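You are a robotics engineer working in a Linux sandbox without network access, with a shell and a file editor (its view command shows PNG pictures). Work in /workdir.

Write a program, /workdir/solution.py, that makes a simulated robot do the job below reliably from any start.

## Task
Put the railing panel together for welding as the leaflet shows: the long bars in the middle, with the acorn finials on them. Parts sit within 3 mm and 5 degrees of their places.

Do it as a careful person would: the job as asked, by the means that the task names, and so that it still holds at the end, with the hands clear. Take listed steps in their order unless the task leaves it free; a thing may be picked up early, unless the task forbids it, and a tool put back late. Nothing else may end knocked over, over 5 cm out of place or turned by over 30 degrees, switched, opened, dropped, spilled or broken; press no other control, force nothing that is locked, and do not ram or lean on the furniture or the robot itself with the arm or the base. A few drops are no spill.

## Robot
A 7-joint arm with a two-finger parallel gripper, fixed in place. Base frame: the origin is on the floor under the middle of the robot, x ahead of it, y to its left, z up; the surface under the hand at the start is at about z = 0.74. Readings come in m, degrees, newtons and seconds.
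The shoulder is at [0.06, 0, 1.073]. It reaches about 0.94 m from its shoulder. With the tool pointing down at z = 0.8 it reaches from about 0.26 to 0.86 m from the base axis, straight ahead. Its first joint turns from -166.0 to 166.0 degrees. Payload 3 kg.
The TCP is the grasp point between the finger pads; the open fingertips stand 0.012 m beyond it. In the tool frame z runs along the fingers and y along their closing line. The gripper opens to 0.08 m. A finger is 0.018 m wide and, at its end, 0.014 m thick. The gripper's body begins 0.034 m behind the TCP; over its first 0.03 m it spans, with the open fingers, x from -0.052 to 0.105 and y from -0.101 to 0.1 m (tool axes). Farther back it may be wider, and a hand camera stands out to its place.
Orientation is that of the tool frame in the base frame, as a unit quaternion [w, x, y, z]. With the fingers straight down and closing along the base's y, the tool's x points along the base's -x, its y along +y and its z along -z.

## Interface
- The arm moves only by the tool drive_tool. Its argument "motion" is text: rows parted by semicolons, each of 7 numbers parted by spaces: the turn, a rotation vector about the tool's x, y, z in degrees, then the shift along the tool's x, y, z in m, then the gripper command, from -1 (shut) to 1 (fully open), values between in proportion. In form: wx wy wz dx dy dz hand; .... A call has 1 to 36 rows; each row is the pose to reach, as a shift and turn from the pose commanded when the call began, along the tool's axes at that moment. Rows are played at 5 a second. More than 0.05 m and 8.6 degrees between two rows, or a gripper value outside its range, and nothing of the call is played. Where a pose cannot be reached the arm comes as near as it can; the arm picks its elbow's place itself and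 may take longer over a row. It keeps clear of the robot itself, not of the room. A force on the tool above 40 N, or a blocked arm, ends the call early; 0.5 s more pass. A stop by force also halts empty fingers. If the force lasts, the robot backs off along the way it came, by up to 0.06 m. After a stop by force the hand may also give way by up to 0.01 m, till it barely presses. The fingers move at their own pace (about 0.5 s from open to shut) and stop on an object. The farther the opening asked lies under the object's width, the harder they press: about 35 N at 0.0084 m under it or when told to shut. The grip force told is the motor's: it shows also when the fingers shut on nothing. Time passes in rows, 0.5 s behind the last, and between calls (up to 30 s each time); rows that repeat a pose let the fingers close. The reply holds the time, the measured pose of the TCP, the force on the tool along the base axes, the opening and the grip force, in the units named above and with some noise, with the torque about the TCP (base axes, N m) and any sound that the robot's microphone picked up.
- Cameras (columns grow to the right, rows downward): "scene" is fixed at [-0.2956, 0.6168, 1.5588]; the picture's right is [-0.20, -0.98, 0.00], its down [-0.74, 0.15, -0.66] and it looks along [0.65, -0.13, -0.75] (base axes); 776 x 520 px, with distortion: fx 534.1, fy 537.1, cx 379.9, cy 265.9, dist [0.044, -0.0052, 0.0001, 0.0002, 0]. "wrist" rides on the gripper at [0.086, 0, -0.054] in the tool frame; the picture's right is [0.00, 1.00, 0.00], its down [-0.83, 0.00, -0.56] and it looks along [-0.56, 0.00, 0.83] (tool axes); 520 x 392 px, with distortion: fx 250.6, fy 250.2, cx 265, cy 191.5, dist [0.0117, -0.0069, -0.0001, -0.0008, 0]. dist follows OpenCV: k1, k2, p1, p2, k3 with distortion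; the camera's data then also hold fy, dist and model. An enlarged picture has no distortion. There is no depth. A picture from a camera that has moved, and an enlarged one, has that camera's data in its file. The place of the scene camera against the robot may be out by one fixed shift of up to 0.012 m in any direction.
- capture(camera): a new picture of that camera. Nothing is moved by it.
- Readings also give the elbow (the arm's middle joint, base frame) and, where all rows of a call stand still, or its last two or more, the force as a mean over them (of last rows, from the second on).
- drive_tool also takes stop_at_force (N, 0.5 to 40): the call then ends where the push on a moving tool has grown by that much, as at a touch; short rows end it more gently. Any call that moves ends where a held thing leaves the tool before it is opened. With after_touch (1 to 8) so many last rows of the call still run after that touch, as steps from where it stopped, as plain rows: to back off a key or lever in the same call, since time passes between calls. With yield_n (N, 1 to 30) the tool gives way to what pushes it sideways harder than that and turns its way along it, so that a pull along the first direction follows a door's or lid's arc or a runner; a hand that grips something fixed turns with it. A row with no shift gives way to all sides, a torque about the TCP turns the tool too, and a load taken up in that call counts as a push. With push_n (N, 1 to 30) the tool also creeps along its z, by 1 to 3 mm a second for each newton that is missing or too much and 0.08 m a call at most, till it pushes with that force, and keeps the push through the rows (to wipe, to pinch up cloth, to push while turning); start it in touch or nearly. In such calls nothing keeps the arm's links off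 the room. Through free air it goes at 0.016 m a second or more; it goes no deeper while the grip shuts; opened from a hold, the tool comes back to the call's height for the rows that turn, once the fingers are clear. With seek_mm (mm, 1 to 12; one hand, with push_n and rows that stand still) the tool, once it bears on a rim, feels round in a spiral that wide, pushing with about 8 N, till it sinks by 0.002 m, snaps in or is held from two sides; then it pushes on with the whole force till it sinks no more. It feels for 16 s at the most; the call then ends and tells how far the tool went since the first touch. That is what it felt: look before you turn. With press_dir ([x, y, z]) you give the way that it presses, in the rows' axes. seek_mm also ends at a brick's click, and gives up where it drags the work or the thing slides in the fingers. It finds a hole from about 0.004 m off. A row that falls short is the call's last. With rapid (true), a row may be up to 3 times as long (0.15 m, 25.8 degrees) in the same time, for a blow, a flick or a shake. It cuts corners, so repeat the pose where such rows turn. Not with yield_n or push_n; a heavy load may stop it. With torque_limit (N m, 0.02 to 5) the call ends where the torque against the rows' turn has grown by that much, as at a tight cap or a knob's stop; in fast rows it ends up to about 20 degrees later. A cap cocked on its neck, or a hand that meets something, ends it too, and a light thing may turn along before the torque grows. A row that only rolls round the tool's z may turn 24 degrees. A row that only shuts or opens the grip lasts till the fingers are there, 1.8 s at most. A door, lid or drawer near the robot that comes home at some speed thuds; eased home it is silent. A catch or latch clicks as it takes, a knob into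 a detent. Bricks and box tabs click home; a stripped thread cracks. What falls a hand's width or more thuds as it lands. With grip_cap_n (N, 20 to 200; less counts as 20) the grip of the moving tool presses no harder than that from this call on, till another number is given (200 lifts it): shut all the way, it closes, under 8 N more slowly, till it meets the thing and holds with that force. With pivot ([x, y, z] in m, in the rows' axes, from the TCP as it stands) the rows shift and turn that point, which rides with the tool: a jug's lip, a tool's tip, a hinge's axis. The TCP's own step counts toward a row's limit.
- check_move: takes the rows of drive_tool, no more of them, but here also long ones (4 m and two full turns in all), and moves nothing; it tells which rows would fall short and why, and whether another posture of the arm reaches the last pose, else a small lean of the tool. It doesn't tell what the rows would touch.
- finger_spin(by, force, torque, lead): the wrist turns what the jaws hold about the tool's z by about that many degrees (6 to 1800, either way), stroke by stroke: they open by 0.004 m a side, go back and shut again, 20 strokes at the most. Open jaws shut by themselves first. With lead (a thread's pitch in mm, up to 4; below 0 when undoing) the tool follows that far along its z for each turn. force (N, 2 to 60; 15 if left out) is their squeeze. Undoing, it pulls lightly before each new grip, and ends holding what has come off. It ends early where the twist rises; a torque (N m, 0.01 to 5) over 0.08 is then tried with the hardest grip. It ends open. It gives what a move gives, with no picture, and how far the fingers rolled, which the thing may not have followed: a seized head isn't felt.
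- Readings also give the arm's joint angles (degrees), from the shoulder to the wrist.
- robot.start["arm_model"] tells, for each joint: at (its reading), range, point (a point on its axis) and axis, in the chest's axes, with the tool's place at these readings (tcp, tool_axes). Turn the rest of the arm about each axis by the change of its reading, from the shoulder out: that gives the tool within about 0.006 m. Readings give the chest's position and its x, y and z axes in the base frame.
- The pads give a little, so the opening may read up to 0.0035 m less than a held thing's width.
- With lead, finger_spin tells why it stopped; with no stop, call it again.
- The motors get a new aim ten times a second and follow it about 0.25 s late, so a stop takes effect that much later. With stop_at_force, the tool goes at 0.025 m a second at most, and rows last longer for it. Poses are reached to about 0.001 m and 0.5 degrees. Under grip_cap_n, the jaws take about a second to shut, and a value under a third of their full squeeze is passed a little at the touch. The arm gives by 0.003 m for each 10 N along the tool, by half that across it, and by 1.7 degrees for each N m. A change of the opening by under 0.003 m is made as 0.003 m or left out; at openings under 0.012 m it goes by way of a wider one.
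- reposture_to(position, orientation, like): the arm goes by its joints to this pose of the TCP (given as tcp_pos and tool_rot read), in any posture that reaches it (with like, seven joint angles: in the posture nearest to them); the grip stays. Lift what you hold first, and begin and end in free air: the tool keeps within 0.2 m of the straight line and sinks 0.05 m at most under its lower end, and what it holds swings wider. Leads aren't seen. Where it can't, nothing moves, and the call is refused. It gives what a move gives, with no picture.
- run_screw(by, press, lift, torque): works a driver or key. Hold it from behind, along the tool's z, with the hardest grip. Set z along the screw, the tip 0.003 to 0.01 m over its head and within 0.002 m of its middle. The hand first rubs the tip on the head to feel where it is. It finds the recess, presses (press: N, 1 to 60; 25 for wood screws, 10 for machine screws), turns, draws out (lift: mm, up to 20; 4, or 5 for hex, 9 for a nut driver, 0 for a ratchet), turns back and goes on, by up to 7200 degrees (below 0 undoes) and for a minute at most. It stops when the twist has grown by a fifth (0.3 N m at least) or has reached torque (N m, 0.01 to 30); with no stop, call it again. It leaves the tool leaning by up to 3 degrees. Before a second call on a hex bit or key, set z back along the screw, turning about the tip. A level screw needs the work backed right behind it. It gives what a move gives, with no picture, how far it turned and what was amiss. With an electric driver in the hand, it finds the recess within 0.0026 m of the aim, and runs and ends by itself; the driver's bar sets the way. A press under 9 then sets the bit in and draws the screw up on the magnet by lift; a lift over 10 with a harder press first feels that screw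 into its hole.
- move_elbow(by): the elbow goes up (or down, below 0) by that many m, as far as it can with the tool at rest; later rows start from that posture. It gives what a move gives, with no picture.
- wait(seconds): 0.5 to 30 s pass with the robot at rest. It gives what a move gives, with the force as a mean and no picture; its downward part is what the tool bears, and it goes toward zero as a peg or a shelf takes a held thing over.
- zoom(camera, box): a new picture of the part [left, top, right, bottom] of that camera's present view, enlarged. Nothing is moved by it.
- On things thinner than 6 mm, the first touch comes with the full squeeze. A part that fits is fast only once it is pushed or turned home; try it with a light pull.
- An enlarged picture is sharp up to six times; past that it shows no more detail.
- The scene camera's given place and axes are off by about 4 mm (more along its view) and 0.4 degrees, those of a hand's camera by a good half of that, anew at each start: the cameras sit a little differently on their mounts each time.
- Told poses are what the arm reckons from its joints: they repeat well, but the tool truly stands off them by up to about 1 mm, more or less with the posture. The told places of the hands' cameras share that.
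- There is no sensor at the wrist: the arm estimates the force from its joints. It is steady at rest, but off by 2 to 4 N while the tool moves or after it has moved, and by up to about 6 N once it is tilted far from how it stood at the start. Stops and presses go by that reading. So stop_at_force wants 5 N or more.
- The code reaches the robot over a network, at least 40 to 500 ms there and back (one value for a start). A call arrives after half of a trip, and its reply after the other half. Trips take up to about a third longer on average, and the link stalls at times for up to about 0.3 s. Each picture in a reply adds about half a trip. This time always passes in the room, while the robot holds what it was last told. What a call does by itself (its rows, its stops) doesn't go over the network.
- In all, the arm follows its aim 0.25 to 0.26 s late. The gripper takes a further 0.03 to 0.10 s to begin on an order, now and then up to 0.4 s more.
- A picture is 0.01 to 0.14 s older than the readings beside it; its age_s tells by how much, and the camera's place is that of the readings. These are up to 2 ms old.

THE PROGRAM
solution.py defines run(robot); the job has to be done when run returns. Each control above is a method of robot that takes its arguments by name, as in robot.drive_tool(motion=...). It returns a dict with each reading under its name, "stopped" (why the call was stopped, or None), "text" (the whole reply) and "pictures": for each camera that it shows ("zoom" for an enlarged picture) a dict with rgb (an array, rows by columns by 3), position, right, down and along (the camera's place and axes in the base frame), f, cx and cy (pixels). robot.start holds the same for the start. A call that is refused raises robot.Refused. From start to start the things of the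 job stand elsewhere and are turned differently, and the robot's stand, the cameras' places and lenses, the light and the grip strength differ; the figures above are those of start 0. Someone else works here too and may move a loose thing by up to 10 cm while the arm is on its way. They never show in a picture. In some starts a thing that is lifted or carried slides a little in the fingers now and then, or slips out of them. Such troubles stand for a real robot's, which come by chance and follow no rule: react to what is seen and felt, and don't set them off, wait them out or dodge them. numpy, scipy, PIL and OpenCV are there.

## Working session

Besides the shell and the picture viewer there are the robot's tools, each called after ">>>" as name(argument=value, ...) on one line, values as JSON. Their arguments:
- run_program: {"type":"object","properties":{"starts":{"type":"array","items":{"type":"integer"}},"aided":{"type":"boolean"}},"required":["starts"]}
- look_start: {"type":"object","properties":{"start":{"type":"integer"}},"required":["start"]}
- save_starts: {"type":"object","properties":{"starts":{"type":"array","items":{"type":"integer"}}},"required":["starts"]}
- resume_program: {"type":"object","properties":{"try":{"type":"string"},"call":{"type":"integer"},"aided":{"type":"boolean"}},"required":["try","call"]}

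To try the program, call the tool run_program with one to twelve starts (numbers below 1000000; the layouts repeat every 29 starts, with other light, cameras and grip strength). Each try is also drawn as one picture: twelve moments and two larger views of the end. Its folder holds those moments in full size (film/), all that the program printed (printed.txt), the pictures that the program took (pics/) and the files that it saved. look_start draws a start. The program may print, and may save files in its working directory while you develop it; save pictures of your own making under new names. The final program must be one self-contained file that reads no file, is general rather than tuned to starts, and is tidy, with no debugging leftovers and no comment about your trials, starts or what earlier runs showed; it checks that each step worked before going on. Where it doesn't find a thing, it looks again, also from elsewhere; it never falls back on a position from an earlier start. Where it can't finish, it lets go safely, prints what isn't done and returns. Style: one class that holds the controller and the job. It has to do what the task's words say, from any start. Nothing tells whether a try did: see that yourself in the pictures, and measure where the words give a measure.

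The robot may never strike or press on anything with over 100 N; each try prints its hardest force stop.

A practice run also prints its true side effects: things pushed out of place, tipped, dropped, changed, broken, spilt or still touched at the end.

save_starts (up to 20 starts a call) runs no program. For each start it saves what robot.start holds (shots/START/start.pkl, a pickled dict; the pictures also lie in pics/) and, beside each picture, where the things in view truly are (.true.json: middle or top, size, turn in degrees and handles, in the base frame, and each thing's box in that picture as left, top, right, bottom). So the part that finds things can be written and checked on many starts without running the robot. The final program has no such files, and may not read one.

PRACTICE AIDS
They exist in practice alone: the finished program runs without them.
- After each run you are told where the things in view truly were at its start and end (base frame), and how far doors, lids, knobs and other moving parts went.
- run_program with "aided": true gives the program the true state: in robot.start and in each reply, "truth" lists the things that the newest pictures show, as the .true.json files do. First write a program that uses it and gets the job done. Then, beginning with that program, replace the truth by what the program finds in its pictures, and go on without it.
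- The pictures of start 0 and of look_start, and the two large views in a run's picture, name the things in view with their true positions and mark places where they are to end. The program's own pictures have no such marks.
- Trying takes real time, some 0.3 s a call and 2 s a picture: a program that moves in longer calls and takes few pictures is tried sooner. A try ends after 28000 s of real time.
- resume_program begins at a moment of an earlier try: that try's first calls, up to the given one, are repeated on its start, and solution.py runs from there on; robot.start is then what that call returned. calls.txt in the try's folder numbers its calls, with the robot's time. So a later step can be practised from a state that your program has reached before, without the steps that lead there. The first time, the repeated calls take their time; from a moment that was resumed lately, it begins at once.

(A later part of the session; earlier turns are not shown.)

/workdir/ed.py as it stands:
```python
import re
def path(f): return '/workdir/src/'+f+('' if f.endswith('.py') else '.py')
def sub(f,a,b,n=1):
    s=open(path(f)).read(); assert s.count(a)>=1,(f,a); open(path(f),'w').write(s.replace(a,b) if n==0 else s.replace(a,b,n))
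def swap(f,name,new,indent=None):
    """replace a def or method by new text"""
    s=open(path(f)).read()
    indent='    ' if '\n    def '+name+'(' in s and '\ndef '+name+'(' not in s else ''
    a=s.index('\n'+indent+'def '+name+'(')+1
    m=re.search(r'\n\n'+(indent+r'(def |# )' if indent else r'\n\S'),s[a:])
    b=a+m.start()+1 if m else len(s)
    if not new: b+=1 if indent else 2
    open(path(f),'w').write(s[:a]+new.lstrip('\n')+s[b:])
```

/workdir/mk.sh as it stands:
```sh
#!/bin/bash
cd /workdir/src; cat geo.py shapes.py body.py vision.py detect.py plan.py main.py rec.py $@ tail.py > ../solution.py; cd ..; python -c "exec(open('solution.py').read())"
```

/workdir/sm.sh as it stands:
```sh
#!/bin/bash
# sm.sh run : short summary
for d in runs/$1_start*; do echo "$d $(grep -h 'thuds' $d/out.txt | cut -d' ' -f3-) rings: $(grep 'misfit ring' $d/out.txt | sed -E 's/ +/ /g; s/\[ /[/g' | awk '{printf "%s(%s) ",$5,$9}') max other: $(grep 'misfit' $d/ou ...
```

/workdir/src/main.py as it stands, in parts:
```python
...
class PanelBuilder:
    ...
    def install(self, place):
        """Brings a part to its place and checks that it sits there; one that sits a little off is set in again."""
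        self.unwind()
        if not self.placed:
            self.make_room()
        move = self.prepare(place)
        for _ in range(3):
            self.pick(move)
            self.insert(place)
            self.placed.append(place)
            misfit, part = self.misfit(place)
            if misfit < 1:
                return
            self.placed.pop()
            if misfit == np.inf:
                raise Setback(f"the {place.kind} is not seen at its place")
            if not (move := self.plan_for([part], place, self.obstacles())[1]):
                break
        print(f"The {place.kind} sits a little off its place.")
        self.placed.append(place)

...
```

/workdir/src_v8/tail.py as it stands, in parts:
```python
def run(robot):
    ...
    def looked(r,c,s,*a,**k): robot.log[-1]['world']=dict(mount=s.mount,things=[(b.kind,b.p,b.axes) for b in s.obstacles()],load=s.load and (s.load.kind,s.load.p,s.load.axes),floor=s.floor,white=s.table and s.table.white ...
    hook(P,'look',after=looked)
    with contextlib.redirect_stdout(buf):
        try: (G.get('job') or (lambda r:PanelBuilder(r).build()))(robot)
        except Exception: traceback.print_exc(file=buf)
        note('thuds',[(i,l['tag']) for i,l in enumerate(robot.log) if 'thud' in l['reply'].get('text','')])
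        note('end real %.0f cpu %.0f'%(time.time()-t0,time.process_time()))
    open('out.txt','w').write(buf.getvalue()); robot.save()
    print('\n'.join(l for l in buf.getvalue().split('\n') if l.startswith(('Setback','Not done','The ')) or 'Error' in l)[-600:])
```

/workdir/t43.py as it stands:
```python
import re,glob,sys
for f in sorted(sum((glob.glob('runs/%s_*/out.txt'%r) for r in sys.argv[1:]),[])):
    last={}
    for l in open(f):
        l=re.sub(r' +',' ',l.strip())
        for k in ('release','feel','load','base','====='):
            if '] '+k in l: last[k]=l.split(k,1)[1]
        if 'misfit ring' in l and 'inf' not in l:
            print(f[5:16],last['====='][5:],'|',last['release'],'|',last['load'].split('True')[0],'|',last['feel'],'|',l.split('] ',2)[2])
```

```bash
cd /workdir && ./mk.sh && python - <<'E'
import re,glob
for f in sorted(glob.glob('runs/019_*/out.txt')+glob.glob('runs/021_*/out.txt')+glob.glob('runs/025_*/out.txt')+glob.glob('runs/016_*/out.txt')):
    rows=[]
    for l in open(f):
        l=re.sub(r' +',' ',l.strip()).replace('[ ','[').replace(' ]',']')
        m=re.search(r'misfit (rail|ball finial|acorn finial) ([0-9.]+) \[.*?\] (\[.*?\])',l)
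        if m: rows.append(m.group(1)[:2]+m.group(3))
    print(f[5:17],' '.join(rows))
E
```

```text
016_start88/ ra[-0.6 0.4 -0.2] ra[1. 0.8 -0.] ba[-0.4 0.3 0.4] ba[-1. 0.8 1.] ac[0.5 0.3 0.4] ac[-0.7 0.1 0.9]
016_start91/ ra[1. 0. -0.1] ra[1.6 0.3 0.3] ba[1.4 -1.3 0.8] ba[1.1 -0.2 1.] ac[1.4 -0.3 1.6] ac[0.5 -1.1 1.1]
016_start94/ ra[-0.8 -0.1 -0.3] ra[-1.2 -1.2 0.] ba[-0. -0.7 0.7] ba[0.1 -0. 0.9] ac[-0.5 -0.3 0.7] ac[0.4 0.3 1.1]
016_start96/ ra[-0.1 0.3 -0.9] ra[0.5 0.6 0.1] ba[-0.4 0.2 0.1] ba[-0.4 -0.5 0.5] ac[0.4 -0.4 0.8] ac[0.9 -0.7 0.9]
016_start98/ ra[-1.5 0.7 -0.2] ra[-0.5 -0.2 -0.2] ba[0.4 0.2 0.2] ba[-0.6 0.1 0.5] ac[-0.2 -1.4 0.9] ac[0.7 0.2 1.]
016_start99/ ra[-0.9 -0. 0.2] ra[-1. 0.8 -0.1] ba[-0.9 -0.3 0.6] ba[-0.3 0.2 0.7] ac[0.2 -0.6 0.6] ac[0.2 -0.3 0.8]
019_start100 ra[0.4 -1. 0.] ra[-1.1 0.3 -0.] ba[0.7 -0.2 0.5] ba[0.5 -1.4 1.] ac[-0.8 -1.2 1.4] ac[-1.4 -1.4 1.3]
019_start25/ ra[0.3 0.6 -0.2] ra[0.7 0.8 0.4] ba[0.7 0.3 0.7] ba[0.1 0.9 0.7] ac[-0.4 -0.3 0.9] ac[-0.5 -0.1 1.1]
019_start26/ ra[-0.5 -0.9 0.1]
019_start27/ ra[1.4 0.5 -0.5] ra[0.3 -0.2 0.1] ba[0.8 0.2 0.9] ba[0.6 0.1 0.9] ac[-0.7 -1.8 0.8] ac[1. -0.8 1.3]
019_start28/ ra[-0.7 0. -0.2] ra[-0. 0.4 0.4] ba[0.2 0. 0.7] ba[0.6 -0.2 0.7] ac[0.6 -0.4 1.4] ac[0.6 -0.1 1.3]
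019_start89/ ra[2.2 0.1 -0.3] ra[1.5 0. -0.] ba[1.3 -0.4 0.7] ba[0.1 -0. 1.] ac[-0.4 0.6 1.2] ac[2.2 0.7 1.3]
019_start92/ ra[0.2 0.2 -0.3] ra[0.7 -0.3 0.2] ba[0.5 -1. 0.2] ba[0. -0.4 0.8] ac[0.3 -0.7 0.9] ac[0.9 -0.6 0.9]
019_start95/ ra[1.3 0.7 0.3] ra[1.2 -0.4 0.1] ba[0.7 0. 0.9] ba[0.1 0.4 0.7] ac[-0.2 0.5 1.1] ac[0.3 0.6 1.3]
021_start15/ ra[-1.3 -1.3 -0.2] ra[-1.5 0.2 0.2] ba[-1.5 0.8 0.5] ba[-0.3 -0.2 1.]
021_start16/ ra[0.2 0.9 -0.1]
021_start17/ 
021_start18/ ra[-0.1 0. -0.7] ra[-2. 0. 0.] ba[-1.7 -1.5 0.5] ba[-1.3 -1. 0.7] ac[-1.1 -0.8 1.5] ac[-1.3 -0.9 1.]
021_start19/ ra[0.1 0.6 -0.1] ra[-0.6 -0.6 0.] ba[-0.2 -0.4 0.6] ba[0.5 -0.8 0.4] ac[-0.2 -0.5 1.1]
021_start55/ ra[0.7 0.2 -0.4] ra[0.4 0.7 -0.1] ba[0.1 -0.1 0.8] ba[0.3 -0.1 -0.1] ac[0.4 -0.1 1.2] ac[-0.5 -0.2 0.9]
025_start20/ ra[-0.4 -0.5 -0.2] ra[-0.9 -0.7 0.3] ba[0.5 -1.2 0.9] ba[-0.6 -0.2 0.7] ac[-2.2 -0.6 1.1] ac[-0.1 -0.9 1.2]
025_start21/ ra[-0.6 0.2 -0.6] ra[-1.6 -1.5 0.2] ba[-0.8 -1. 1.] ba[-0.4 -0.8 0.7] ac[-0.7 -0.2 1.2] ac[-1.1 -0.1 1.1]
025_start22/ ra[1.2 -0.4 0.4] ra[-0.4 -1.2 0.8] ba[-0.7 -0.5 0.7] ba[0.1 -0.1 0.6] ac[-0.8 -0.8 1.9] ac[-0.2 -0.4 1.2]
025_start23/ ra[-0.4 -0.8 -0.5] ra[-2.2 -0.3 0.2] ba[-2.9 -1.4 1.] ba[-2.4 -2.1 0.9] ba[-1.6 -2.5 0.7] ba[-1.9 0.1 1.3] ac[-2.1 -0.8 1.2] ac[-2.5 -0.3 1.3]
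025_start24/ ra[-0.4 0.1 -0.2] ra[1.1 0.3 0.3] ba[0.1 -0. 0.1] ba[0.3 0.6 0.4] ac[0.5 0.3 0.6] ac[0.7 0.5 0.3]
025_start45/ ra[0. -0.9 -0.3] ra[-0. 0.1 0.2] ba[-0.5 -0.3 0.7] ba[0.6 0.2 0.2] ac[-0.6 -0.4 1.4] ac[0.4 -0.4 0.8]
025_start46/ 
025_start48/ ra[-1.6 0.1 -0.6] ra[0.6 0.3 0.3] ba[0.2 -1.1 0.7] ba[0.7 -1. 0.9] ac[0.7 -0.6 0.6] ac[0.3 -1.2 1.2]
```

```bash
cd /workdir && python t43.py 025 021 019 | cut -c1-230
```

```text
019_start10  0.0 |  [229.4 -10. 0.2] 0.0015 0.0129 |  [-0.1 0.2 0. ] [-0.2 0. 0. ]  |  True [-0.1 0.3 0.3] [-2.1, -0.1, 0.0] | [-0.5 0.2 0.4] [-0. -0. 0.2]
019_start10  -0.066 |  [49.5 15.9 0.1] 0.0015 0.0063 |  [ 1.5 -0. 0.1] [-0.1 -0.9 0. ]  |  True [ 0.3 0.3 -0.2] [-1.0, 1.8, 0.6] | [ 1.4 -0.4 0.6] [ 0. -0. -0.1]
019_start10  0.066 |  [229.5 14.5 0.2] 0.003 0.0063 |  [ 0.1 0.3 -0.2] [-0.2 0.5 0. ]  |  True [0.5 0.5 0. ] [-0.9, 1.6, 0.6] | [-0.6 -0.6 0.2] [-0. -0. 0.3]
019_start25  0.0 |  [ 35. -10.1 -0.3] 0.0015 0.0129 |  [ 0.1 -0.7 0.1] [ 0.3 0.1 -0. ]  |  True [ 0.3 0.1 -0.1] [-0.8, 0.3, 0.6] | [ 1.3 -1.2 0.6] [-0. -0. 1.6]
019_start25  -0.066 |  [35. 5. -0.1] 0.003 0.011 |  [ 0.1 -0.1 0.3] [ 0.1 -0. -0. ]  |  True [0.1 0.2 0.1] [-1.3, 1.1, 0.1] | [0.3 0.1 1.1] [-0. 0. -0.1]
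019_start25  0.066 |  [215.1 14.5 -0. ] 0.003 0.0054 |  [-0.5 0.2 0.7] [0. 0.5 0. ]  |  True [ 0.4 0.3 -0. ] [-1.2, -1.1, 0.6] | [-1. 0.2 0.1] [ 0. 0. -0.5]
019_start26  0.0 |  [230.6 -9.7 0.3] 0.0015 0.013 |  [-0. -0.2 -0.2] [-0.3 -0.3 0. ]  |  True [ 0. 0.1 -0.3] [0.8, 0.4, 1.6] | [-0.6 0.2 0.9] [ 0. -0. -0.]
019_start26  -0.066 |  [50.8 4.9 0.8] 0.003 0.0109 |  [-0.7 1.1 0.2] [-0.8 0.1 0.1]  |  True [ 0.2 0.1 -0.3] [2.5, 1.0, -0.4] | [-0. 0. 0.5] [-0. -0. -0.7]
019_start26  0.066 |  [230.6 14.9 -0.1] 0.003 0.0042 |  [-1.7 -0.4 1.5] [ 0.1 -4.9 -0. ]  |  True [ 0.4 0.6 -0.4] [2.5, 0.8, 1.6] | [-0. -7.7 0.1] [ 0. -0. -7.2]
019_start26  0.066 |  [230.8 4.9 0.8] 0.003 0.0047 |  [-0.5 0.1 1. ] [-0.8 0.1 0.1]  |  True [ 0.2 0.3 -0.3] [2.1, 0.3, 0.4] | [0.3 0.2 0.7] [ 0. 0. -0.4]
019_start27  0.0 |  [-85.3 -10. -0.4] 0.003 0.0159 |  [-0.4 -0.1 0.2] [ 0.4 -0. -0. ]  |  True [ 0.3 -0.6 -0.5] [-1.2, -0.3, -0.8] | [-0.2 -0.6 0.5] [-0. 0. 0.2]
019_start27  -0.066 |  [94.6 14.8 0. ] 0.003 0.0038 |  [-1.2 -0.1 1.8] [-0. 0.2 -0. ]  |  True [ 0.1 -0.4 -0.6] [2.1, -1.4, -1.2] | [ 1.1 -0.4 -0.1] [ 0. 0. -0.1]
019_start27  0.066 |  [-85.2 14.6 0.2] 0.003 0.005 |  [-1.2 0. 0.9] [-0.2 0.4 0. ]  |  True [ 0.4 -0.1 0.5] [-0.7, -2.0, -0.7] | [ 1.5 -0.6 -0.2] [ 0. -0. 0.1]
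019_start28  0.0 |  [-59.6 -10. 0. ] 0.0015 0.0129 |  [ 0.5 -0.3 0.1] [-0. 0. -0.]  |  True [0.6 0.4 0.1] [0.3, -0.7, 1.9] | [ 1.3 -1. 1.2] [ 0. 0. -0.2]
019_start28  -0.066 |  [120.4 14.1 -0.1] 0.003 0.0072 |  [ 0.6 -0. -0.2] [ 0.1 0.9 -0. ]  |  True [0.5 0.2 0.2] [-0.6, 1.3, 0.1] | [-0.5 -0.5 0.8] [ 0. -0. 0.4]
019_start28  0.066 |  [-59.5 14.2 0.2] 0.003 0.0066 |  [ 0.2 -0.6 0.1] [-0.2 0.8 -0. ]  |  True [-0.3 -0.1 -0.6] [-0.5, 1.1, 1.9] | [ 1.3 -0. 0.5] [-0. 0. -0.6]
019_start89  0.0 |  [242.7 -10. 0.3] 0.0015 0.0131 |  [-0.2 0.4 -0.3] [-0.3 0. 0. ]  |  True [ 0.4 0.2 -0.1] [-0.2, -0.7, 0.9] | [-0.7 -0.8 0.1] [ 0. -0. -0.3]
019_start89  -0.066 |  [242.7 -19.6 0.1] 0.003 0.0129 |  [-0.5 0.1 -0.1] [ 0.1 -0.2 0. ]  |  True [0.6 0. 0.4] [0.0, 0.1, 0.7] | [-0.2 -0.8 0.3] [-0. 0. -0.1]
019_start89  0.066 |  [242.8 15.2 0.2] 0.003 0.003 |  [-0.3 0. 2.8] [-0.2 -0.2 0. ]  |  True [ 0.7 -0.1 -0.5] [0.8, -1.4, 1.2] | [-0.7 -1.4 0.1] [-0. -0. -0.2]
019_start92  0.0 |  [-44.8 -10.2 0.4] 0.0015 0.0126 |  [ 0.3 -0.1 0.6] [-0.4 0.2 0. ]  |  True [-0.4 0.4 -0. ] [0.0, 0.7, -1.5] | [ 2. -0.2 0.1] [ 0. 0. -0.4]
019_start92  -0.066 |  [135.3 15.1 0.2] 0.003 0.0035 |  [-1.4 0.1 2.2] [-0.2 -0.1 -0. ]  |  True [-0.2 0.2 -0.4] [-0.5, -0.8, -2.3] | [1.3 0. 0.4] [-0. 0. -0.1]
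019_start92  0.066 |  [-44.7 15.3 0.3] 0.003 0.0061 |  [-0. -0.8 -0.1] [-0.3 -0.3 -0. ]  |  True [ 0.1 0.2 -0.4] [-0.4, 0.1, -0.9] | [-0.2 0.7 -0. ] [ 0. -0. -0.]
019_start95  0.0 |  [234.4 -10. -0.1] 0.0015 0.0126 |  [ 0.2 -0.4 0.3] [ 0.1 -0. -0. ]  |  True [ 0.3 0.2 -0.4] [0.8, 1.2, 3.0] | [-0.8 -1.9 0.6] [ 0. 0. -1.8]
019_start95  -0.066 |  [234.3 -15.2 0.4] 0.003 0.0161 |  [ 0.7 -0.2 -0.1] [-0.4 0.2 0. ]  |  True [0.3 0.1 0.1] [0.8, -0.1, -0.4] | [-0.5 -0.7 0.9] [ 0. 0. -0.2]
019_start95  0.066 |  [234.6 14.5 0.3] 0.003 0.006 |  [0.8 0.2 0.1] [-0.3 0.5 0. ]  |  True [-0.4 0.4 -0.2] [1.3, 0.8, 2.4] | [0.5 0.1 0.3] [ 0. -0. 0.5]
021_start15  0.0 |  [251.4 -9.8 0.5] 0.0015 0.0131 |  [ 0.3 0.1 -0.4] [-0.5 -0.2 0. ]  |  True [ 0.6 0.1 -0.2] [-1.4, 2.3, 2.1] | [-0.3 -0.2 0.2] [-0. 0. 0.1]
021_start15  -0.066 |  [251.5 -20. -0.4] 0.003 0.0141 |  [ 0.6 -0.8 -0.9] [ 0.4 -0. -0.1]  |  True [0.3 0.3 0.3] [-1.9, 0.7, 1.5] | [-0.3 0.4 -0.2] [ 0. -0. 0.1]
021_start15  0.066 |  [251.5 14.6 0.1] 0.003 0.0047 |  [-0. -0. 1.1] [-0.1 0.4 0. ]  |  True [ 0.1 -0.3 -0.5] [0.0, 1.1, 2.2] | [-0.1 -0.7 0.5] [ 0. 0. -0.2]
021_start16  0.0 |  [-54.8 -10.2 -0. ] 0.0015 0.0128 |  [ 1.2 -0.5 0.3] [ 0. 0.2 -0. ]  |  True [ 0.4 0.6 -0.5] [-0.7, 0.7, -0.9] | [-0.4 -0.3 0.4] [-0. 0. 0.4]
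021_start16  -0.066 |  [125.2 15.2 0. ] 0.0015 0.0001 |  [ 0.1 -0. 4.1] [-0. -0.2 -0. ]  |  True [ 0.3 -0.1 0.5] [-0.1, 1.4, -0.4] | [ 1.8 0.2 -0.1] [ 0. -0. -0.]
021_start18  0.0 |  [-47.5 -10. -0.3] 0.0015 0.0121 |  [ 0.4 -0.4 0.8] [ 0.2 0. -0.1]  |  True [ 0.1 -0. -0.3] [0.1, 0.8, 1.3] | [-1. 0.2 -0.1] [-0. -0. 0.5]
021_start18  -0.066 |  [132.6 14.2 0.1] 0.003 0.0059 |  [-0.6 -0.2 0.8] [-0.1 0.8 -0. ]  |  True [0.1 0.3 0.1] [0.9, 2.0, 0.0] | [ 0.4 -1.2 0.1] [ 0. -0. -0.2]
021_start18  0.066 |  [-47.4 14.6 -0.1] 0.003 0.0053 |  [-1. -0.1 0.7] [ 0.1 0.4 -0. ]  |  True [ 0.3 0. -0.3] [1.7, -0.9, 1.4] | [-0.1 -0.4 -0.2] [ 0. -0. 0.7]
021_start19  0.0 |  [-26.3 -10.1 0.5] 0.0015 0.0132 |  [ 0.7 0.4 -0.3] [-0.5 0.1 0.1]  |  True [ 0.2 0. -0.4] [-0.3, 2.3, -2.4] | [-0.9 -1.6 -0.1] [-0. 0. -1.6]
021_start19  -0.066 |  [153.8 14.8 -0. ] 0.003 0.005 |  [-0.7 -0.5 0.7] [ 0. 0.2 -0. ]  |  True [-0.2 -0.7 -0.3] [-1.3, 1.7, -1.2] | [-0.1 -1.4 -0. ] [-0. -0. 0.2]
021_start19  0.066 |  [-26.3 15.5 -0.1] 0.003 0.0061 |  [ 0.3 -0.1 -0.1] [ 0.1 -0.5 0. ]  |  True [0.5 0.1 0.3] [-0.3, -0.9, 0.5] | [ 0.9 -0. 0.1] [ 0. -0. -0.4]
021_start55  0.0 |  [230.7 -10. -0.2] 0.0015 0.0127 |  [0.1 0.1 0.2] [ 0.2 -0. -0. ]  |  True [ 0.1 0. -1. ] [1.3, 1.5, 1.6] | [-1.1 0.3 0.7] [ 0. -0. 0.3]
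021_start55  -0.066 |  [50.7 5. 0.3] 0.003 0.0109 |  [-0.7 -0.1 0.3] [-0.3 0. 0. ]  |  True [-0.2 0.3 0. ] [0.2, -0.1, 1.7] | [-0.3 -0.2 0.2] [-0. -0. -0.1]
021_start55  0.066 |  [230.8 12.1 0.3] 0.003 0.0093 |  [-0.1 0.2 1.4] [-0.3 -2.1 0. ]  |  True [-0.1 0.4 -0. ] [0.4, -0.3, 2.1] | [-0.8 0.4 0.5] [-0. -0. -0.4]
025_start20  0.0 |  [-25.3 -10. -0.5] 0.003 0.0162 |  [-1. 0.5 0. ] [ 0.5 0. -0. ]  |  True [ 0.1 -0.8 -0.3] [0.4, -0.7, 1.3] | [-1.4 0.5 0.6] [0. 0. 0.6]
025_start20  -0.066 |  [154.7 15.2 0.1] 0.003 0.0046 |  [-0.1 -0.9 1.2] [-0.1 4.8 -0. ]  |  True [ 0.9 -0.3 -0.2] [0.3, 1.1, 2.3] | [ 0.4 0.4 -0.2] [ 0. 0. -0.2]
025_start20  0.066 |  [-25.4 5. -0.3] 0.003 0.0109 |  [-1. 0.1 0.3] [ 0.3 0. -0. ]  |  True [-0.1 0.2 -0.4] [-0.2, 0.8, 2.0] | [0.6 0.1 0.5] [-0. -0. 0.4]
025_start21  0.0 |  [-47.7 -10.1 0.8] 0.0015 0.0122 |  [-0. 0.4 0.7] [-0.8 0.1 0.1]  |  True [-0.1 0.1 -0.2] [0.0, 1.5, -0.1] | [-0.5 -0.1 0.5] [ 0. -0. -0.1]
025_start21  -0.066 |  [132.3 14.6 -0.4] 0.003 0.0042 |  [0.2 0.2 1.7] [0.4 0.4 0. ]  |  True [-0.2 0.3 0.1] [1.7, 0.6, -0.2] | [0.4 0.2 0.3] [ 0. -0. -0.6]
025_start21  0.066 |  [-47.5 14.4 0.2] 0.003 0.0058 |  [-0.3 -0.2 0.4] [-0.3 0.6 0. ]  |  True [ 0. -0.3 -0.3] [0.8, 1.4, -0.2] | [ 0.8 1.1 -0. ] [-0. -0. 1.3]
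025_start22  0.0 |  [-41.7 -10. 0.3] 0.0015 0.0129 |  [ 1. 0.2 -0.1] [-0.3 -0. 0. ]  |  True [-0.2 -0.2 -0.1] [1.5, -1.1, 0.0] | [-0. 0.6 1.2] [ 0. -0. -0.]
025_start22  -0.066 |  [138.3 14.2 0.2] 0.003 0.0076 |  [-0. -0.5 -0.9] [-0.2 0.8 -0. ]  |  True [0.4 0.3 0.3] [1.2, -1.5, -0.5] | [-0.4 -1.6 0.3] [ 0. -0. 0.6]
025_start22  0.066 |  [-41.6 14.3 0.1] 0.003 0.007 |  [ 0.6 -0.2 -0.3] [-0.1 0.7 0. ]  |  True [0.1 0.3 0.1] [0.6, -0.8, -3.1] | [-0.7 0.6 0.6] [-0. -0. -0.7]
025_start23  0.0 |  [-49.7 -10. -0.1] 0.0015 0.013 |  [ 0.2 -0.2 -0.1] [ 0.1 -0. -0. ]  |  True [-0. 0.1 0.2] [0.4, -0.4, -1.4] | [-0.3 0.6 0.5] [-0. 0. 0.3]
025_start23  -0.066 |  [130.3 14.8 -0. ] 0.003 0.0052 |  [ 0.5 -0.1 0.4] [ 0. 0.2 -0. ]  |  True [ 0.1 0.1 -0.6] [-0.5, -2.1, -2.3] | [-1.6 -0.2 -1.1] [-0. 0. 0.1]
025_start23  0.066 |  [-49.6 14.6 0.2] 0.003 0.0056 |  [-0.6 -0. 0.4] [-0.2 0.4 0. ]  |  True [ 0.4 0.6 -0.2] [0.1, -1.8, -1.5] | [-0.4 -0.3 0.4] [-0. -0. 0.7]
025_start24  0.0 |  [207.8 -10.1 -0.5] 0.0015 0.0119 |  [ 0.4 -0. 1.1] [ 0.5 0.1 -0. ]  |  True [ 0.3 -0.5 -0.3] [0.9, 0.4, 1.7] | [-1.2 -0.6 0.5] [-0. 0. -0.3]
025_start24  -0.066 |  [207.6 -19.8 0.5] 0.003 0.0144 |  [-0.2 1.2 -0. ] [-0.5 -0.2 0.1]  |  True [0.1 0.1 0. ] [0.9, 1.4, 1.6] | [-0.5 1. 0.2] [ 0. 0. -4.9]
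025_start24  0.066 |  [207.7 15.2 -0. ] 0.003 0.0064 |  [ 0. 0.4 -0.4] [ 0. -0.2 0. ]  |  True [ 0.2 0.4 -0.1] [-1.4, 0.1, 0.0] | [-0.2 -0.4 0.1] [-0. -0. -0.5]
025_start45  0.0 |  [-54.6 -9.9 -0.2] 0.0015 0.0126 |  [-0.4 0.4 0.2] [ 0.2 -0.1 -0. ]  |  True [ 0. -0.2 -1.1] [-1.0, -1.1, -0.4] | [-1. 0.8 0.5] [-0. 0. 0.3]
025_start45  -0.066 |  [125.3 14.8 -0.2] 0.003 0.0045 |  [-1. -0.5 1.3] [ 0.2 0.2 -0. ]  |  True [-0.2 0.2 0.1] [0.4, -0.6, -0.4] | [ 0.5 -0.6 0.4] [ 0. -0. 0.1]
025_start45  0.066 |  [-54.5 15.1 0.2] 0.003 0.0049 |  [-1.7 0.4 0.9] [-0.2 4.9 0. ]  |  True [-0.1 -0. 0.1] [0.8, -3.2, -1.1] | [0.8 0.4 0.1] [ 0. -0. 0.3]
025_start48  0.0 |  [-26.4 -10.1 -0.3] 0.0015 0.0134 |  [ 1.2 0.5 -0.5] [ 0.3 0.1 -0. ]  |  True [-0.2 0.3 0. ] [0.4, -1.0, -1.0] | [-1.3 -1.1 0. ] [-0. -0. 0.2]
025_start48  -0.066 |  [153.7 15.8 0.1] 0.0015 0.0046 |  [ 0.9 0.4 -0.1] [-0.1 -0.8 0. ]  |  True [0.3 0.9 0. ] [1.3, -0.3, -0.4] | [ 1.1 -0.3 0.2] [ 0. -0. -0.1]
025_start48  0.066 |  [-26.4 14.4 -0. ] 0.003 0.0073 |  [ 0.3 0.5 -0.8] [0. 0.6 0. ]  |  True [0.1 0.1 0.5] [0.1, -0.6, 0.2] | [ 1.2 -1.3 0.3] [-0. -0. 0.2]
```

```bash
cd /workdir && python - <<'E'
from ed import *
sub('main','''            if misfit < 1:
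                return
''','''            if misfit < (0.8 if place.kind == "ring" else 1):
                return
''')
sub('main','''        print(f"The {place.kind} sits a little off its place.")
''','''        if misfit > 1:
            print(f"Not right: the {place.kind} sits off its place.")
''')
sub('tail',"('Setback','Not done','The ')","('Setback','Not ')")
E
./mk.sh
```

```text
(no output)
```

>>> run_program(starts=[75,52,41,44,47,49,50,51])

```text
start 75: the program ran to its end; ended at 880 s after 461 calls; force stops 0; side effects: none; picture: runs/026_start75/film.png
truly, at the start (base frame, m): railing base middle [0.509, 0.435, 0.758], turned 154.0 degrees; short round bar middle [0.127, 0.629, 0.82], turned -45.0 degrees; spacer sleeve middle [0.088, 0.558, 0.752], turned -60.0 degrees; ball finial middle [0.068, 0.681, 0.763], turned 132.0 degrees; long round bar middle [0.233, 0.735, 0.834], turned -45.0 degrees; spacer sleeve middle [0.21, 0.55, 0.752], turned -65.0 degrees; acorn finial middle [0.17, 0.787, 0.764], turned -62.0 degrees; long round bar middle [0.163, 0.665, 0.834], turned -45.0 degrees; spacer sleeve middle [0.317, 0.687, 0.752], turned 127.0 degrees; acorn finial middle [0.474, 0.705, 0.764], turned 57.0 degrees; short round bar middle [0.198, 0.7, 0.82], turned -45.0 degrees; spacer sleeve middle [0.271, 0.344, 0.752], turned 90.0 degrees; ball finial middle [0.385, 0.745, 0.763], turned -100.0 degrees; drilled rail middle [0.439, 0.26, 0.747], turned 133.0 degrees; drilled rail middle [0.624, 0.21, 0.747], turned 44.0 degrees; tube ring middle [0.732, 0.366, 0.764], turned -142.0 degrees
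truly, at the end (base frame, m): railing base middle [0.509, 0.435, 0.758], turned 154.0 degrees; short round bar middle [0.419, 0.478, 0.824], turned -25.0 degrees; spacer sleeve middle [0.598, 0.392, 0.788], turned 64.0 degrees; ball finial middle [0.598, 0.392, 0.909], turned 136.0 degrees; long round bar middle [0.479, 0.449, 0.838], turned -38.0 degrees; spacer sleeve middle [0.479, 0.449, 0.788], turned -14.0 degrees; acorn finial middle [0.538, 0.421, 0.938], turned -88.0 degrees; long round bar middle [0.539, 0.421, 0.838], turned -40.0 degrees; spacer sleeve middle [0.419, 0.478, 0.788], turned -4.0 degrees; acorn finial middle [0.478, 0.449, 0.938], turned 16.0 degrees; short round bar middle [0.598, 0.392, 0.824], turned -25.0 degrees; spacer sleeve middle [0.538, 0.421, 0.788], turned 80.0 degrees; ball finial middle [0.419, 0.478, 0.909], turned -140.0 degrees; drilled rail middle [0.51, 0.435, 0.872], turned 154.0 degrees; drilled rail middle [0.509, 0.435, 0.808], turned -26.0 degrees; tube ring middle [0.569, 0.406, 0.84], turned 157.0 degrees

start 52: the program ran to its end; ended at 810 s after 459 calls; force stops 0; side effects: none; picture: runs/026_start52/film.png
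truly, at the start (base frame, m): railing base middle [0.485, 0.352, 0.758], turned 130.0 degrees; short round bar middle [0.127, 0.559, 0.82], turned -45.0 degrees; spacer sleeve middle [0.299, 0.481, 0.752], turned 89.0 degrees; ball finial middle [0.103, 0.65, 0.763], turned 23.0 degrees; long round bar middle [0.233, 0.665, 0.834], turned -45.0 degrees; spacer sleeve middle [0.262, 0.323, 0.752], turned 88.0 degrees; acorn finial middle [0.453, 0.541, 0.764], turned 21.0 degrees; long round bar middle [0.163, 0.594, 0.834], turned -45.0 degrees; spacer sleeve middle [0.388, 0.66, 0.752], turned 151.0 degrees; acorn finial middle [0.364, 0.613, 0.764], turned 9.0 degrees; short round bar middle [0.198, 0.629, 0.82], turned -45.0 degrees; spacer sleeve middle [0.171, 0.374, 0.752], turned 91.0 degrees; ball finial middle [0.627, 0.372, 0.763], turned -126.0 degrees; drilled rail middle [0.68, 0.217, 0.747], turned 42.0 degrees; drilled rail middle [0.508, 0.116, 0.747], turned 131.0 degrees; tube ring middle [0.85, 0.051, 0.764], turned -15.0 degrees
truly, at the end (base frame, m): railing base middle [0.485, 0.352, 0.758], turned 130.0 degrees; short round bar middle [0.549, 0.277, 0.824], turned -49.0 degrees; spacer sleeve middle [0.464, 0.377, 0.788], turned 55.0 degrees; ball finial middle [0.55, 0.277, 0.909], turned 18.0 degrees; long round bar middle [0.464, 0.377, 0.838], turned -49.0 degrees; spacer sleeve middle [0.549, 0.277, 0.788], turned 53.0 degrees; acorn finial middle [0.464, 0.378, 0.938], turned 47.0 degrees; long round bar middle [0.506, 0.327, 0.838], turned -49.0 degrees; spacer sleeve middle [0.421, 0.427, 0.788], turned 101.0 degrees; acorn finial middle [0.506, 0.327, 0.938], turned 6.0 degrees; short round bar middle [0.421, 0.428, 0.824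], turned -50.0 degrees; spacer sleeve middle [0.506, 0.327, 0.788], turned 55.0 degrees; ball finial middle [0.421, 0.428, 0.909], turned -101.0 degrees; drilled rail middle [0.486, 0.352, 0.872], turned 130.0 degrees; drilled rail middle [0.485, 0.353, 0.808], turned 130.0 degrees; tube ring middle [0.528, 0.303, 0.84], turned -49.0 degrees

start 41: the program ran to its end; ended at 1001 s after 484 calls; force stops 0; side effects: none; picture: runs/026_start41/film.png
truly, at the start (base frame, m): railing base middle [0.405, 0.382, 0.758], turned -54.0 degrees; short round bar middle [0.127, 0.559, 0.82], turned -45.0 degrees; spacer sleeve middle [0.243, 0.362, 0.752], turned 63.0 degrees; ball finial middle [0.292, 0.546, 0.763], turned -29.0 degrees; long round bar middle [0.233, 0.665, 0.834], turned -45.0 degrees; spacer sleeve middle [0.315, 0.756, 0.752], turned 92.0 degrees; acorn finial middle [0.38, 0.632, 0.764], turned -151.0 degrees; long round bar middle [0.163, 0.594, 0.834], turned -45.0 degrees; spacer sleeve middle [0.294, 0.274, 0.752], turned -139.0 degrees; acorn finial middle [0.453, 0.645, 0.764], turned 52.0 degrees; short round bar middle [0.198, 0.629, 0.82], turned -45.0 degrees; spacer sleeve middle [0.284, 0.331, 0.752], turned 109.0 degrees; ball finial middle [0.472, 0.531, 0.763], turned 35.0 degrees; drilled rail middle [0.761, 0.261, 0.747], turned -47.0 degrees; drilled rail middle [0.657, 0.129, 0.747], turned -130.0 degrees; tube ring middle [0.516, 0.164, 0.764], turned -108.0 degrees
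truly, at the end (base frame, m): railing base middle [0.405, 0.382, 0.758], turned -54.0 degrees; short round bar middle [0.463, 0.303, 0.824], turned -55.0 degrees; spacer sleeve middle [0.425, 0.356, 0.788], turned -21.0 degrees; ball finial middle [0.463, 0.302, 0.909], turned -23.0 degrees; long round bar middle [0.385, 0.409, 0.838], turned -39.0 degrees; spacer sleeve middle [0.345, 0.462, 0.788], turned -8.0 degrees; acorn finial middle [0.385, 0.409, 0.938], turned -160.0 degrees; long round bar middle [0.424, 0.356, 0.838], turned -38.0 degrees; spacer sleeve middle [0.463, 0.303, 0.788], turned 123.0 degrees; acorn finial middle [0.424, 0.356, 0.938], turned 43.0 degrees; short round bar middle [0.346, 0.462, 0.824], turned -53.0 degrees; spacer sleeve middle [0.385, 0.409, 0.788], turned -5.0 degrees; ball finial middle [0.346, 0.462, 0.909], turned 56.0 degrees; drilled rail middle [0.404, 0.382, 0.808], turned -54.0 degrees; drilled rail middle [0.404, 0.381, 0.872], turned -54.0 degrees; tube ring middle [0.443, 0.329, 0.84], turned 126.0 degrees

start 44: the program ran to its end; ended at 882 s after 468 calls; force stops 0; side effects: none; picture: runs/026_start44/film.png
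truly, at the start (base frame, m): railing base middle [0.481, 0.289, 0.758], turned -109.0 degrees; short round bar middle [0.127, 0.559, 0.82], turned -45.0 degrees; spacer sleeve middle [0.007, 0.511, 0.752], turned 161.0 degrees; ball finial middle [0.179, 0.426, 0.763], turned -115.0 degrees; long round bar middle [0.233, 0.665, 0.834], turned -45.0 degrees; spacer sleeve middle [0.299, 0.524, 0.752], turned -151.0 degrees; acorn finial middle [0.174, 0.71, 0.764], turned -50.0 degrees; long round bar middle [0.163, 0.594, 0.834], turned -45.0 degrees; spacer sleeve middle [0.343, 0.464, 0.752], turned 110.0 degrees; acorn finial middle [0.488, 0.564, 0.764], turned 120.0 degrees; short round bar middle [0.198, 0.629, 0.82], turned -45.0 degrees; spacer sleeve middle [0.258, 0.273, 0.752], turned 58.0 degrees; ball finial middle [0.556, 0.51, 0.763], turned -106.0 degrees; drilled rail middle [0.594, -0.058, 0.747], turned -36.0 degrees; drilled rail middle [0.776, 0.306, 0.747], turned 47.0 degrees; tube ring middle [0.524, 0.095, 0.764], turned 32.0 degrees
truly, at the end (base frame, m): railing base middle [0.481, 0.289, 0.758], turned -109.0 degrees; short round bar middle [0.45, 0.195, 0.824], turned -108.0 degrees; spacer sleeve middle [0.513, 0.383, 0.788], turned 143.0 degrees; ball finial middle [0.513, 0.382, 0.909], turned -118.0 degrees; long round bar middle [0.492, 0.32, 0.838], turned -51.0 degrees; spacer sleeve middle [0.45, 0.196, 0.788], turned 101.0 degrees; acorn finial middle [0.492, 0.321, 0.938], turned -54.0 degrees; long round bar middle [0.471, 0.258, 0.838], turned -49.0 degrees; spacer sleeve middle [0.492, 0.321, 0.788], turned 48.0 degrees; acorn finial middle [0.471, 0.257, 0.938], turned 117.0 degrees; short round bar middle [0.513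, 0.383, 0.824], turned -19.0 degrees; spacer sleeve middle [0.471, 0.258, 0.788], turned -21.0 degrees; ball finial middle [0.449, 0.195, 0.909], turned -110.0 degrees; drilled rail middle [0.481, 0.288, 0.872], turned 71.0 degrees; drilled rail middle [0.481, 0.289, 0.808], turned 71.0 degrees; tube ring middle [0.502, 0.351, 0.84], turned 71.0 degrees

start 47: the program ran to its end; ended at 1116 s after 572 calls; force stops 0; side effects: none; picture: runs/026_start47/film.png
truly, at the start (base frame, m): railing base middle [0.475, 0.272, 0.758], turned -47.0 degrees; short round bar middle [0.163, 0.523, 0.82], turned -45.0 degrees; spacer sleeve middle [0.279, 0.262, 0.752], turned -32.0 degrees; ball finial middle [0.478, 0.494, 0.763], turned 139.0 degrees; long round bar middle [0.269, 0.629, 0.834], turned -45.0 degrees; spacer sleeve middle [0.361, 0.466, 0.752], turned -16.0 degrees; acorn finial middle [0.623, 0.276, 0.764], turned -4.0 degrees; long round bar middle [0.198, 0.559, 0.834], turned -45.0 degrees; spacer sleeve middle [0.137, 0.389, 0.752], turned -24.0 degrees; acorn finial middle [0.39, 0.546, 0.764], turned 11.0 degrees; short round bar middle [0.233, 0.594, 0.82], turned -45.0 degrees; spacer sleeve middle [0.558, 0.34, 0.752], turned -83.0 degrees; ball finial middle [0.545, 0.452, 0.763], turned -130.0 degrees; drilled rail middle [0.568, -0.048, 0.747], turned 131.0 degrees; drilled rail middle [0.858, -0.009, 0.747], turned 77.0 degrees; tube ring middle [0.755, 0.238, 0.764], turned -9.0 degrees
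truly, at the end (base frame, m): railing base middle [0.476, 0.272, 0.758], turned -47.0 degrees; short round bar middle [0.542, 0.199, 0.824], turned -47.0 degrees; spacer sleeve middle [0.453, 0.296, 0.788], turned -107.0 degrees; ball finial middle [0.409, 0.345, 0.909], turned 136.0 degrees; long round bar middle [0.453, 0.296, 0.838], turned -44.0 degrees; spacer sleeve middle [0.543, 0.199, 0.788], turned -154.0 degrees; acorn finial middle [0.454, 0.296, 0.938], turned 54.0 degrees; long round bar middle [0.498, 0.247, 0.838], turned -47.0 degrees; spacer sleeve middle [0.498, 0.248, 0.788], turned -135.0 degrees; acorn finial middle [0.498, 0.247, 0.938], turned 9.0 degrees; short round bar middle [0.408, 0.345, 0.824], turned -47.0 degrees; spacer sleeve middle [0.409, 0.345, 0.788], turned -138.0 degrees; ball finial middle [0.543, 0.199, 0.909], turned -133.0 degrees; drilled rail middle [0.475, 0.271, 0.808], turned 133.0 degrees; drilled rail middle [0.475, 0.272, 0.872], turned 133.0 degrees; tube ring middle [0.476, 0.271, 0.84], turned 132.0 degrees
Setback: the long bar slipped out of the fingers.
Setback: the sleeve is not where it was.
Setback: the sleeve slipped out of the fingers.

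start 49: the program ran to its end; ended at 1022 s after 463 calls; force stops 0; side effects: none; picture: runs/026_start49/film.png
truly, at the start (base frame, m): railing base middle [0.529, -0.079, 0.758], turned -25.0 degrees; short round bar middle [0.435, 0.355, 0.82], turned -90.0 degrees; spacer sleeve middle [0.588, 0.073, 0.752], turned -176.0 degrees; ball finial middle [0.753, 0.289, 0.763], turned -135.0 degrees; long round bar middle [0.585, 0.355, 0.834], turned -90.0 degrees; spacer sleeve middle [0.354, 0.183, 0.752], turned -98.0 degrees; acorn finial middle [0.611, 0.219, 0.764], turned 156.0 degrees; long round bar middle [0.485, 0.355, 0.834], turned -90.0 degrees; spacer sleeve middle [0.48, 0.183, 0.752], turned 173.0 degrees; acorn finial middle [0.772, 0.222, 0.764], turned -109.0 degrees; short round bar middle [0.535, 0.355, 0.82], turned -90.0 degrees; spacer sleeve middle [0.336, -0.013, 0.752], turned -69.0 degrees; ball finial middle [0.674, 0.1, 0.763], turned -7.0 degrees; drilled rail middle [0.539, -0.537, 0.747], turned 10.0 degrees; drilled rail middle [0.642, -0.297, 0.747], turned 179.0 degrees; tube ring middle [0.318, -0.419, 0.764], turned -142.0 degrees
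truly, at the end (base frame, m): railing base middle [0.529, -0.079, 0.758], turned -25.0 degrees; short round bar middle [0.439, -0.037, 0.824], turned -160.0 degrees; spacer sleeve middle [0.439, -0.037, 0.788], turned 144.0 degrees; ball finial middle [0.44, -0.037, 0.909], turned -130.0 degrees; long round bar middle [0.499, -0.065, 0.838], turned -130.0 degrees; spacer sleeve middle [0.559, -0.093, 0.788], turned -64.0 degrees; acorn finial middle [0.558, -0.093, 0.938], turned 160.0 degrees; long round bar middle [0.558, -0.093, 0.838], turned -130.0 degrees; spacer sleeve middle [0.499, -0.065, 0.788], turned -153.0 degrees; acorn finial middle [0.499, -0.066, 0.938], turned -104.0 degrees; short round bar middle [0.618, -0.121, 0.824], turned -160.0 degrees; spacer sleeve middle [0.618, -0.121, 0.788], turned 160.0 degrees; ball finial middle [0.618, -0.121, 0.909], turned -2.0 degrees; drilled rail middle [0.528, -0.079, 0.808], turned -25.0 degrees; drilled rail middle [0.528, -0.079, 0.872], turned 155.0 degrees; tube ring middle [0.53, -0.079, 0.84], turned -26.0 degrees

start 50: the program ran to its end; ended at 1044 s after 562 calls; force stops 0; side effects: none; picture: runs/026_start50/film.png
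truly, at the start (base frame, m): railing base middle [0.504, 0.225, 0.758], turned -48.0 degrees; short round bar middle [0.198, 0.488, 0.82], turned -45.0 degrees; spacer sleeve middle [0.194, 0.577, 0.752], turned 169.0 degrees; ball finial middle [0.332, 0.561, 0.763], turned -80.0 degrees; long round bar middle [0.304, 0.594, 0.834], turned -45.0 degrees; spacer sleeve middle [0.526, 0.361, 0.752], turned 11.0 degrees; acorn finial middle [0.591, 0.348, 0.764], turned -147.0 degrees; long round bar middle [0.233, 0.523, 0.834], turned -45.0 degrees; spacer sleeve middle [0.223, 0.323, 0.752], turned -83.0 degrees; acorn finial middle [0.388, 0.59, 0.764], turned -95.0 degrees; short round bar middle [0.269, 0.559, 0.82], turned -45.0 degrees; spacer sleeve middle [0.362, 0.412, 0.752], turned -63.0 degrees; ball finial middle [0.636, 0.295, 0.763], turned -179.0 degrees; drilled rail middle [0.5, 0.078, 0.747], turned -49.0 degrees; drilled rail middle [0.675, -0.133, 0.747], turned 117.0 degrees; tube ring middle [0.888, -0.093, 0.764], turned 9.0 degrees
truly, at the end (base frame, m): railing base middle [0.504, 0.225, 0.758], turned -48.0 degrees; short round bar middle [0.571, 0.152, 0.824], turned -49.0 degrees; spacer sleeve middle [0.571, 0.153, 0.788], turned 90.0 degrees; ball finial middle [0.438, 0.298, 0.909], turned -82.0 degrees; long round bar middle [0.526, 0.201, 0.838], turned -48.0 degrees; spacer sleeve middle [0.438, 0.299, 0.788], turned -22.0 degrees; acorn finial middle [0.482, 0.25, 0.938], turned -104.0 degrees; long round bar middle [0.482, 0.25, 0.838], turned -48.0 degrees; spacer sleeve middle [0.526, 0.201, 0.788], turned -100.0 degrees; acorn finial middle [0.526, 0.2, 0.938], turned -97.0 degrees; short round bar middle [0.438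, 0.299, 0.824], turned -48.0 degrees; spacer sleeve middle [0.482, 0.25, 0.788], turned -87.0 degrees; ball finial middle [0.571, 0.152, 0.909], turned -167.0 degrees; drilled rail middle [0.505, 0.225, 0.808], turned 132.0 degrees; drilled rail middle [0.505, 0.225, 0.872], turned 132.0 degrees; tube ring middle [0.548, 0.177, 0.84], turned -48.0 degrees
Setback: the sleeve slipped out of the fingers.
Setback: the ring slipped out of the fingers.

start 51: the program ran to its end; ended at 1078 s after 562 calls; force stops 0; side effects: none; picture: runs/026_start51/film.png
truly, at the start (base frame, m): railing base middle [0.426, 0.425, 0.758], turned -42.0 degrees; short round bar middle [0.092, 0.665, 0.82], turned -45.0 degrees; spacer sleeve middle [0.369, 0.637, 0.752], turned 75.0 degrees; ball finial middle [0.578, 0.506, 0.763], turned -137.0 degrees; long round bar middle [0.198, 0.771, 0.834], turned -45.0 degrees; spacer sleeve middle [0.455, 0.642, 0.752], turned -23.0 degrees; acorn finial middle [0.643, 0.409, 0.764], turned -167.0 degrees; long round bar middle [0.127, 0.7, 0.834], turned -45.0 degrees; spacer sleeve middle [0.057, 0.755, 0.752], turned 100.0 degrees; acorn finial middle [0.312, 0.609, 0.764], turned 19.0 degrees; short round bar middle [0.163, 0.735, 0.82], turned -45.0 degrees; spacer sleeve middle [0.041, 0.568, 0.752], turned -86.0 degrees; ball finial middle [0.303, 0.7, 0.763], turned -82.0 degrees; drilled rail middle [0.56, 0.069, 0.747], turned -68.0 degrees; drilled rail middle [0.308, 0.322, 0.747], turned -47.0 degrees; tube ring middle [0.781, 0.391, 0.764], turned -47.0 degrees
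truly, at the end (base frame, m): railing base middle [0.427, 0.425, 0.758], turned -42.0 degrees; short round bar middle [0.501, 0.359, 0.824], turned -41.0 degrees; spacer sleeve middle [0.5, 0.36, 0.788], turned 123.0 degrees; ball finial middle [0.353, 0.492, 0.909], turned -119.0 degrees; long round bar middle [0.402, 0.447, 0.838], turned -42.0 degrees; spacer sleeve middle [0.354, 0.491, 0.788], turned -66.0 degrees; acorn finial middle [0.403, 0.448, 0.938], turned -118.0 degrees; long round bar middle [0.451, 0.403, 0.838], turned -42.0 degrees; spacer sleeve middle [0.403, 0.447, 0.788], turned -44.0 degrees; acorn finial middle [0.452, 0.403, 0.938], turned 23.0 degrees; short round bar middle [0.353, 0.492, 0.825], turned -41.0 degrees; spacer sleeve middle [0.452, 0.403, 0.788], turned 156.0 degrees; ball finial middle [0.501, 0.359, 0.909], turned -124.0 degrees; drilled rail middle [0.427, 0.426, 0.872], turned -42.0 degrees; drilled rail middle [0.428, 0.425, 0.808], turned -42.0 degrees; tube ring middle [0.376, 0.47, 0.84], turned 139.0 degrees
Setback: the fingers did not close on the rail.
Setback: the fingers did not close on the rail.
Setback: the fingers did not close on the rail.
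```

```bash
cd /workdir && ./sm.sh 026; grep -n -B8 -A3 "did not close" runs/026_start51/out.txt | sed -E 's/ +/ /g; s/\[ /[/g' | cut -c1-220
```

```text
runs/026_start41 thuds [] rings: 0.25(-0.1) 0.39(0.8) 0.29(-0.2)  max other: 0.54 0.55
runs/026_start44 thuds [] rings: 0.34(0.2) 0.37(-0.2) 0.23(0.1)  max other: 0.46 0.48
runs/026_start47 thuds [] rings: 0.23(0.2) 0.36(-0.8) 0.23(0.5)  max other: 0.44 0.44
runs/026_start49 thuds [] rings: 0.51(-0.4) 0.37(1.) 0.22(0.1)  max other: 0.51 0.52
runs/026_start50 thuds [] rings: 0.52(-1.4) 0.19(0.1) 0.29(0.2)  max other: 0.57 0.57
runs/026_start51 thuds [] rings: 0.4(-0.9) 0.22(0.4) 1.32(-4.) 0.42(-0.1)  max other: 0.55 0.63
runs/026_start52 thuds [] rings: 0.32(-0.5) 0.45(-0.2) 0.15(-0.)  max other: 0.49 0.68
runs/026_start75 thuds [] rings: 0.44(0.1) 0.52(-0.2) 0.34(0.4)  max other: 0.52 0.56
131-[363 697s] load [1. -0.4 -0.7] [0.8 0.3 -0.1] True 0.78
132-[363 697s] base [0.2 -0.1 -0.6] 0.00 tips [0. 0. 0.] [0.78, 0.71, 0.0]
133-[363 697s] release [-41.9 4.7 -0.8] 0.003 0.0062
134-[365 705s] feel True [-0.1 0.2 -0.7] [-1.4, -0.8, 1.2]
135-[372 716s] misfit ring 0.42 [0.65, 0.67] [1.2 -0.1 0.2] [-0. -0. 1.]
136-[372 716s] ===== rail 0.0
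137-[372 716s] pick rail [560. 69.3 747.3] z[0.0, 0.0, 1.0] h112 att [-85.6 0. -0. ] grip [33. 0. 7.2] rel [-41.7 0. -0. ] 0.0015 0.017
138-[378 728s] feel True [-0.5 0.1 0.1] [0.5, -0.8, 0.7]
139:Setback: the fingers did not close on the rail.
140-[395 764s] survey cpu 82 missing {} ['leaflet', 'tray', 'rack'] base [426.4 425.9 739.6] z[0.0, 0.0, 1.0] h138
141- rail 560 69; acorn 643 410; ball 577 507; ball 303 700; acorn 312 610
142-[395 764s] ===== rail 0.0
143-[395 764s] pick rail [560. 69.3 747.3] z[0.0, 0.0, 1.0] h112 att [-85.6 0. -0. ] grip [33. 0. 7.2] rel [-41.7 0. -0. ] 0.0015 0.017
144-[402 784s] feel True [-0. -0.2 0.7] [0.4, -1.1, 1.4]
145:Setback: the fingers did not close on the rail.
146-[422 829s] study [579. -39. 754.8] [] [0.34]
147-[422 829s] survey cpu 90 missing {} ['leaflet', 'tray', 'rack', [579.0, -42.0]] base [426.4 425.4 739.6] z[0.0, 0.0, 1.0] h138
148- rail 560 69; acorn 643 410; ball 577 507; ball 303 700; acorn 312 610
149-[422 829s] ===== rail 0.0
150-[422 829s] pick rail [560. 69.3 747.3] z[0.0, 0.0, 1.0] h112 att [-85.6 0. -0. ] grip [33. 0. 7.2] rel [-41.7 0. -0. ] 0.0015 0.017
151-[428 840s] feel True [0.4 0. -0.1] [-1.5, -0.9, 1.5]
152:Setback: the fingers did not close on the rail.
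153-[449 891s] lying rail rail [555.1 69.2 747.3] z[0.0, 0.0, 1.0] h103 [0.88, 0.86, 0.86, 0.38, 0.44]
154-[449 891s] survey cpu 98 missing {} ['leaflet', 'tray', 'rack'] base [426.2 425.7 739.8] z[0.0, 0.0, 1.0] h138
155- acorn 643 410; ball 577 507; ball 303 700; acorn 312 610; rail 555 69
```

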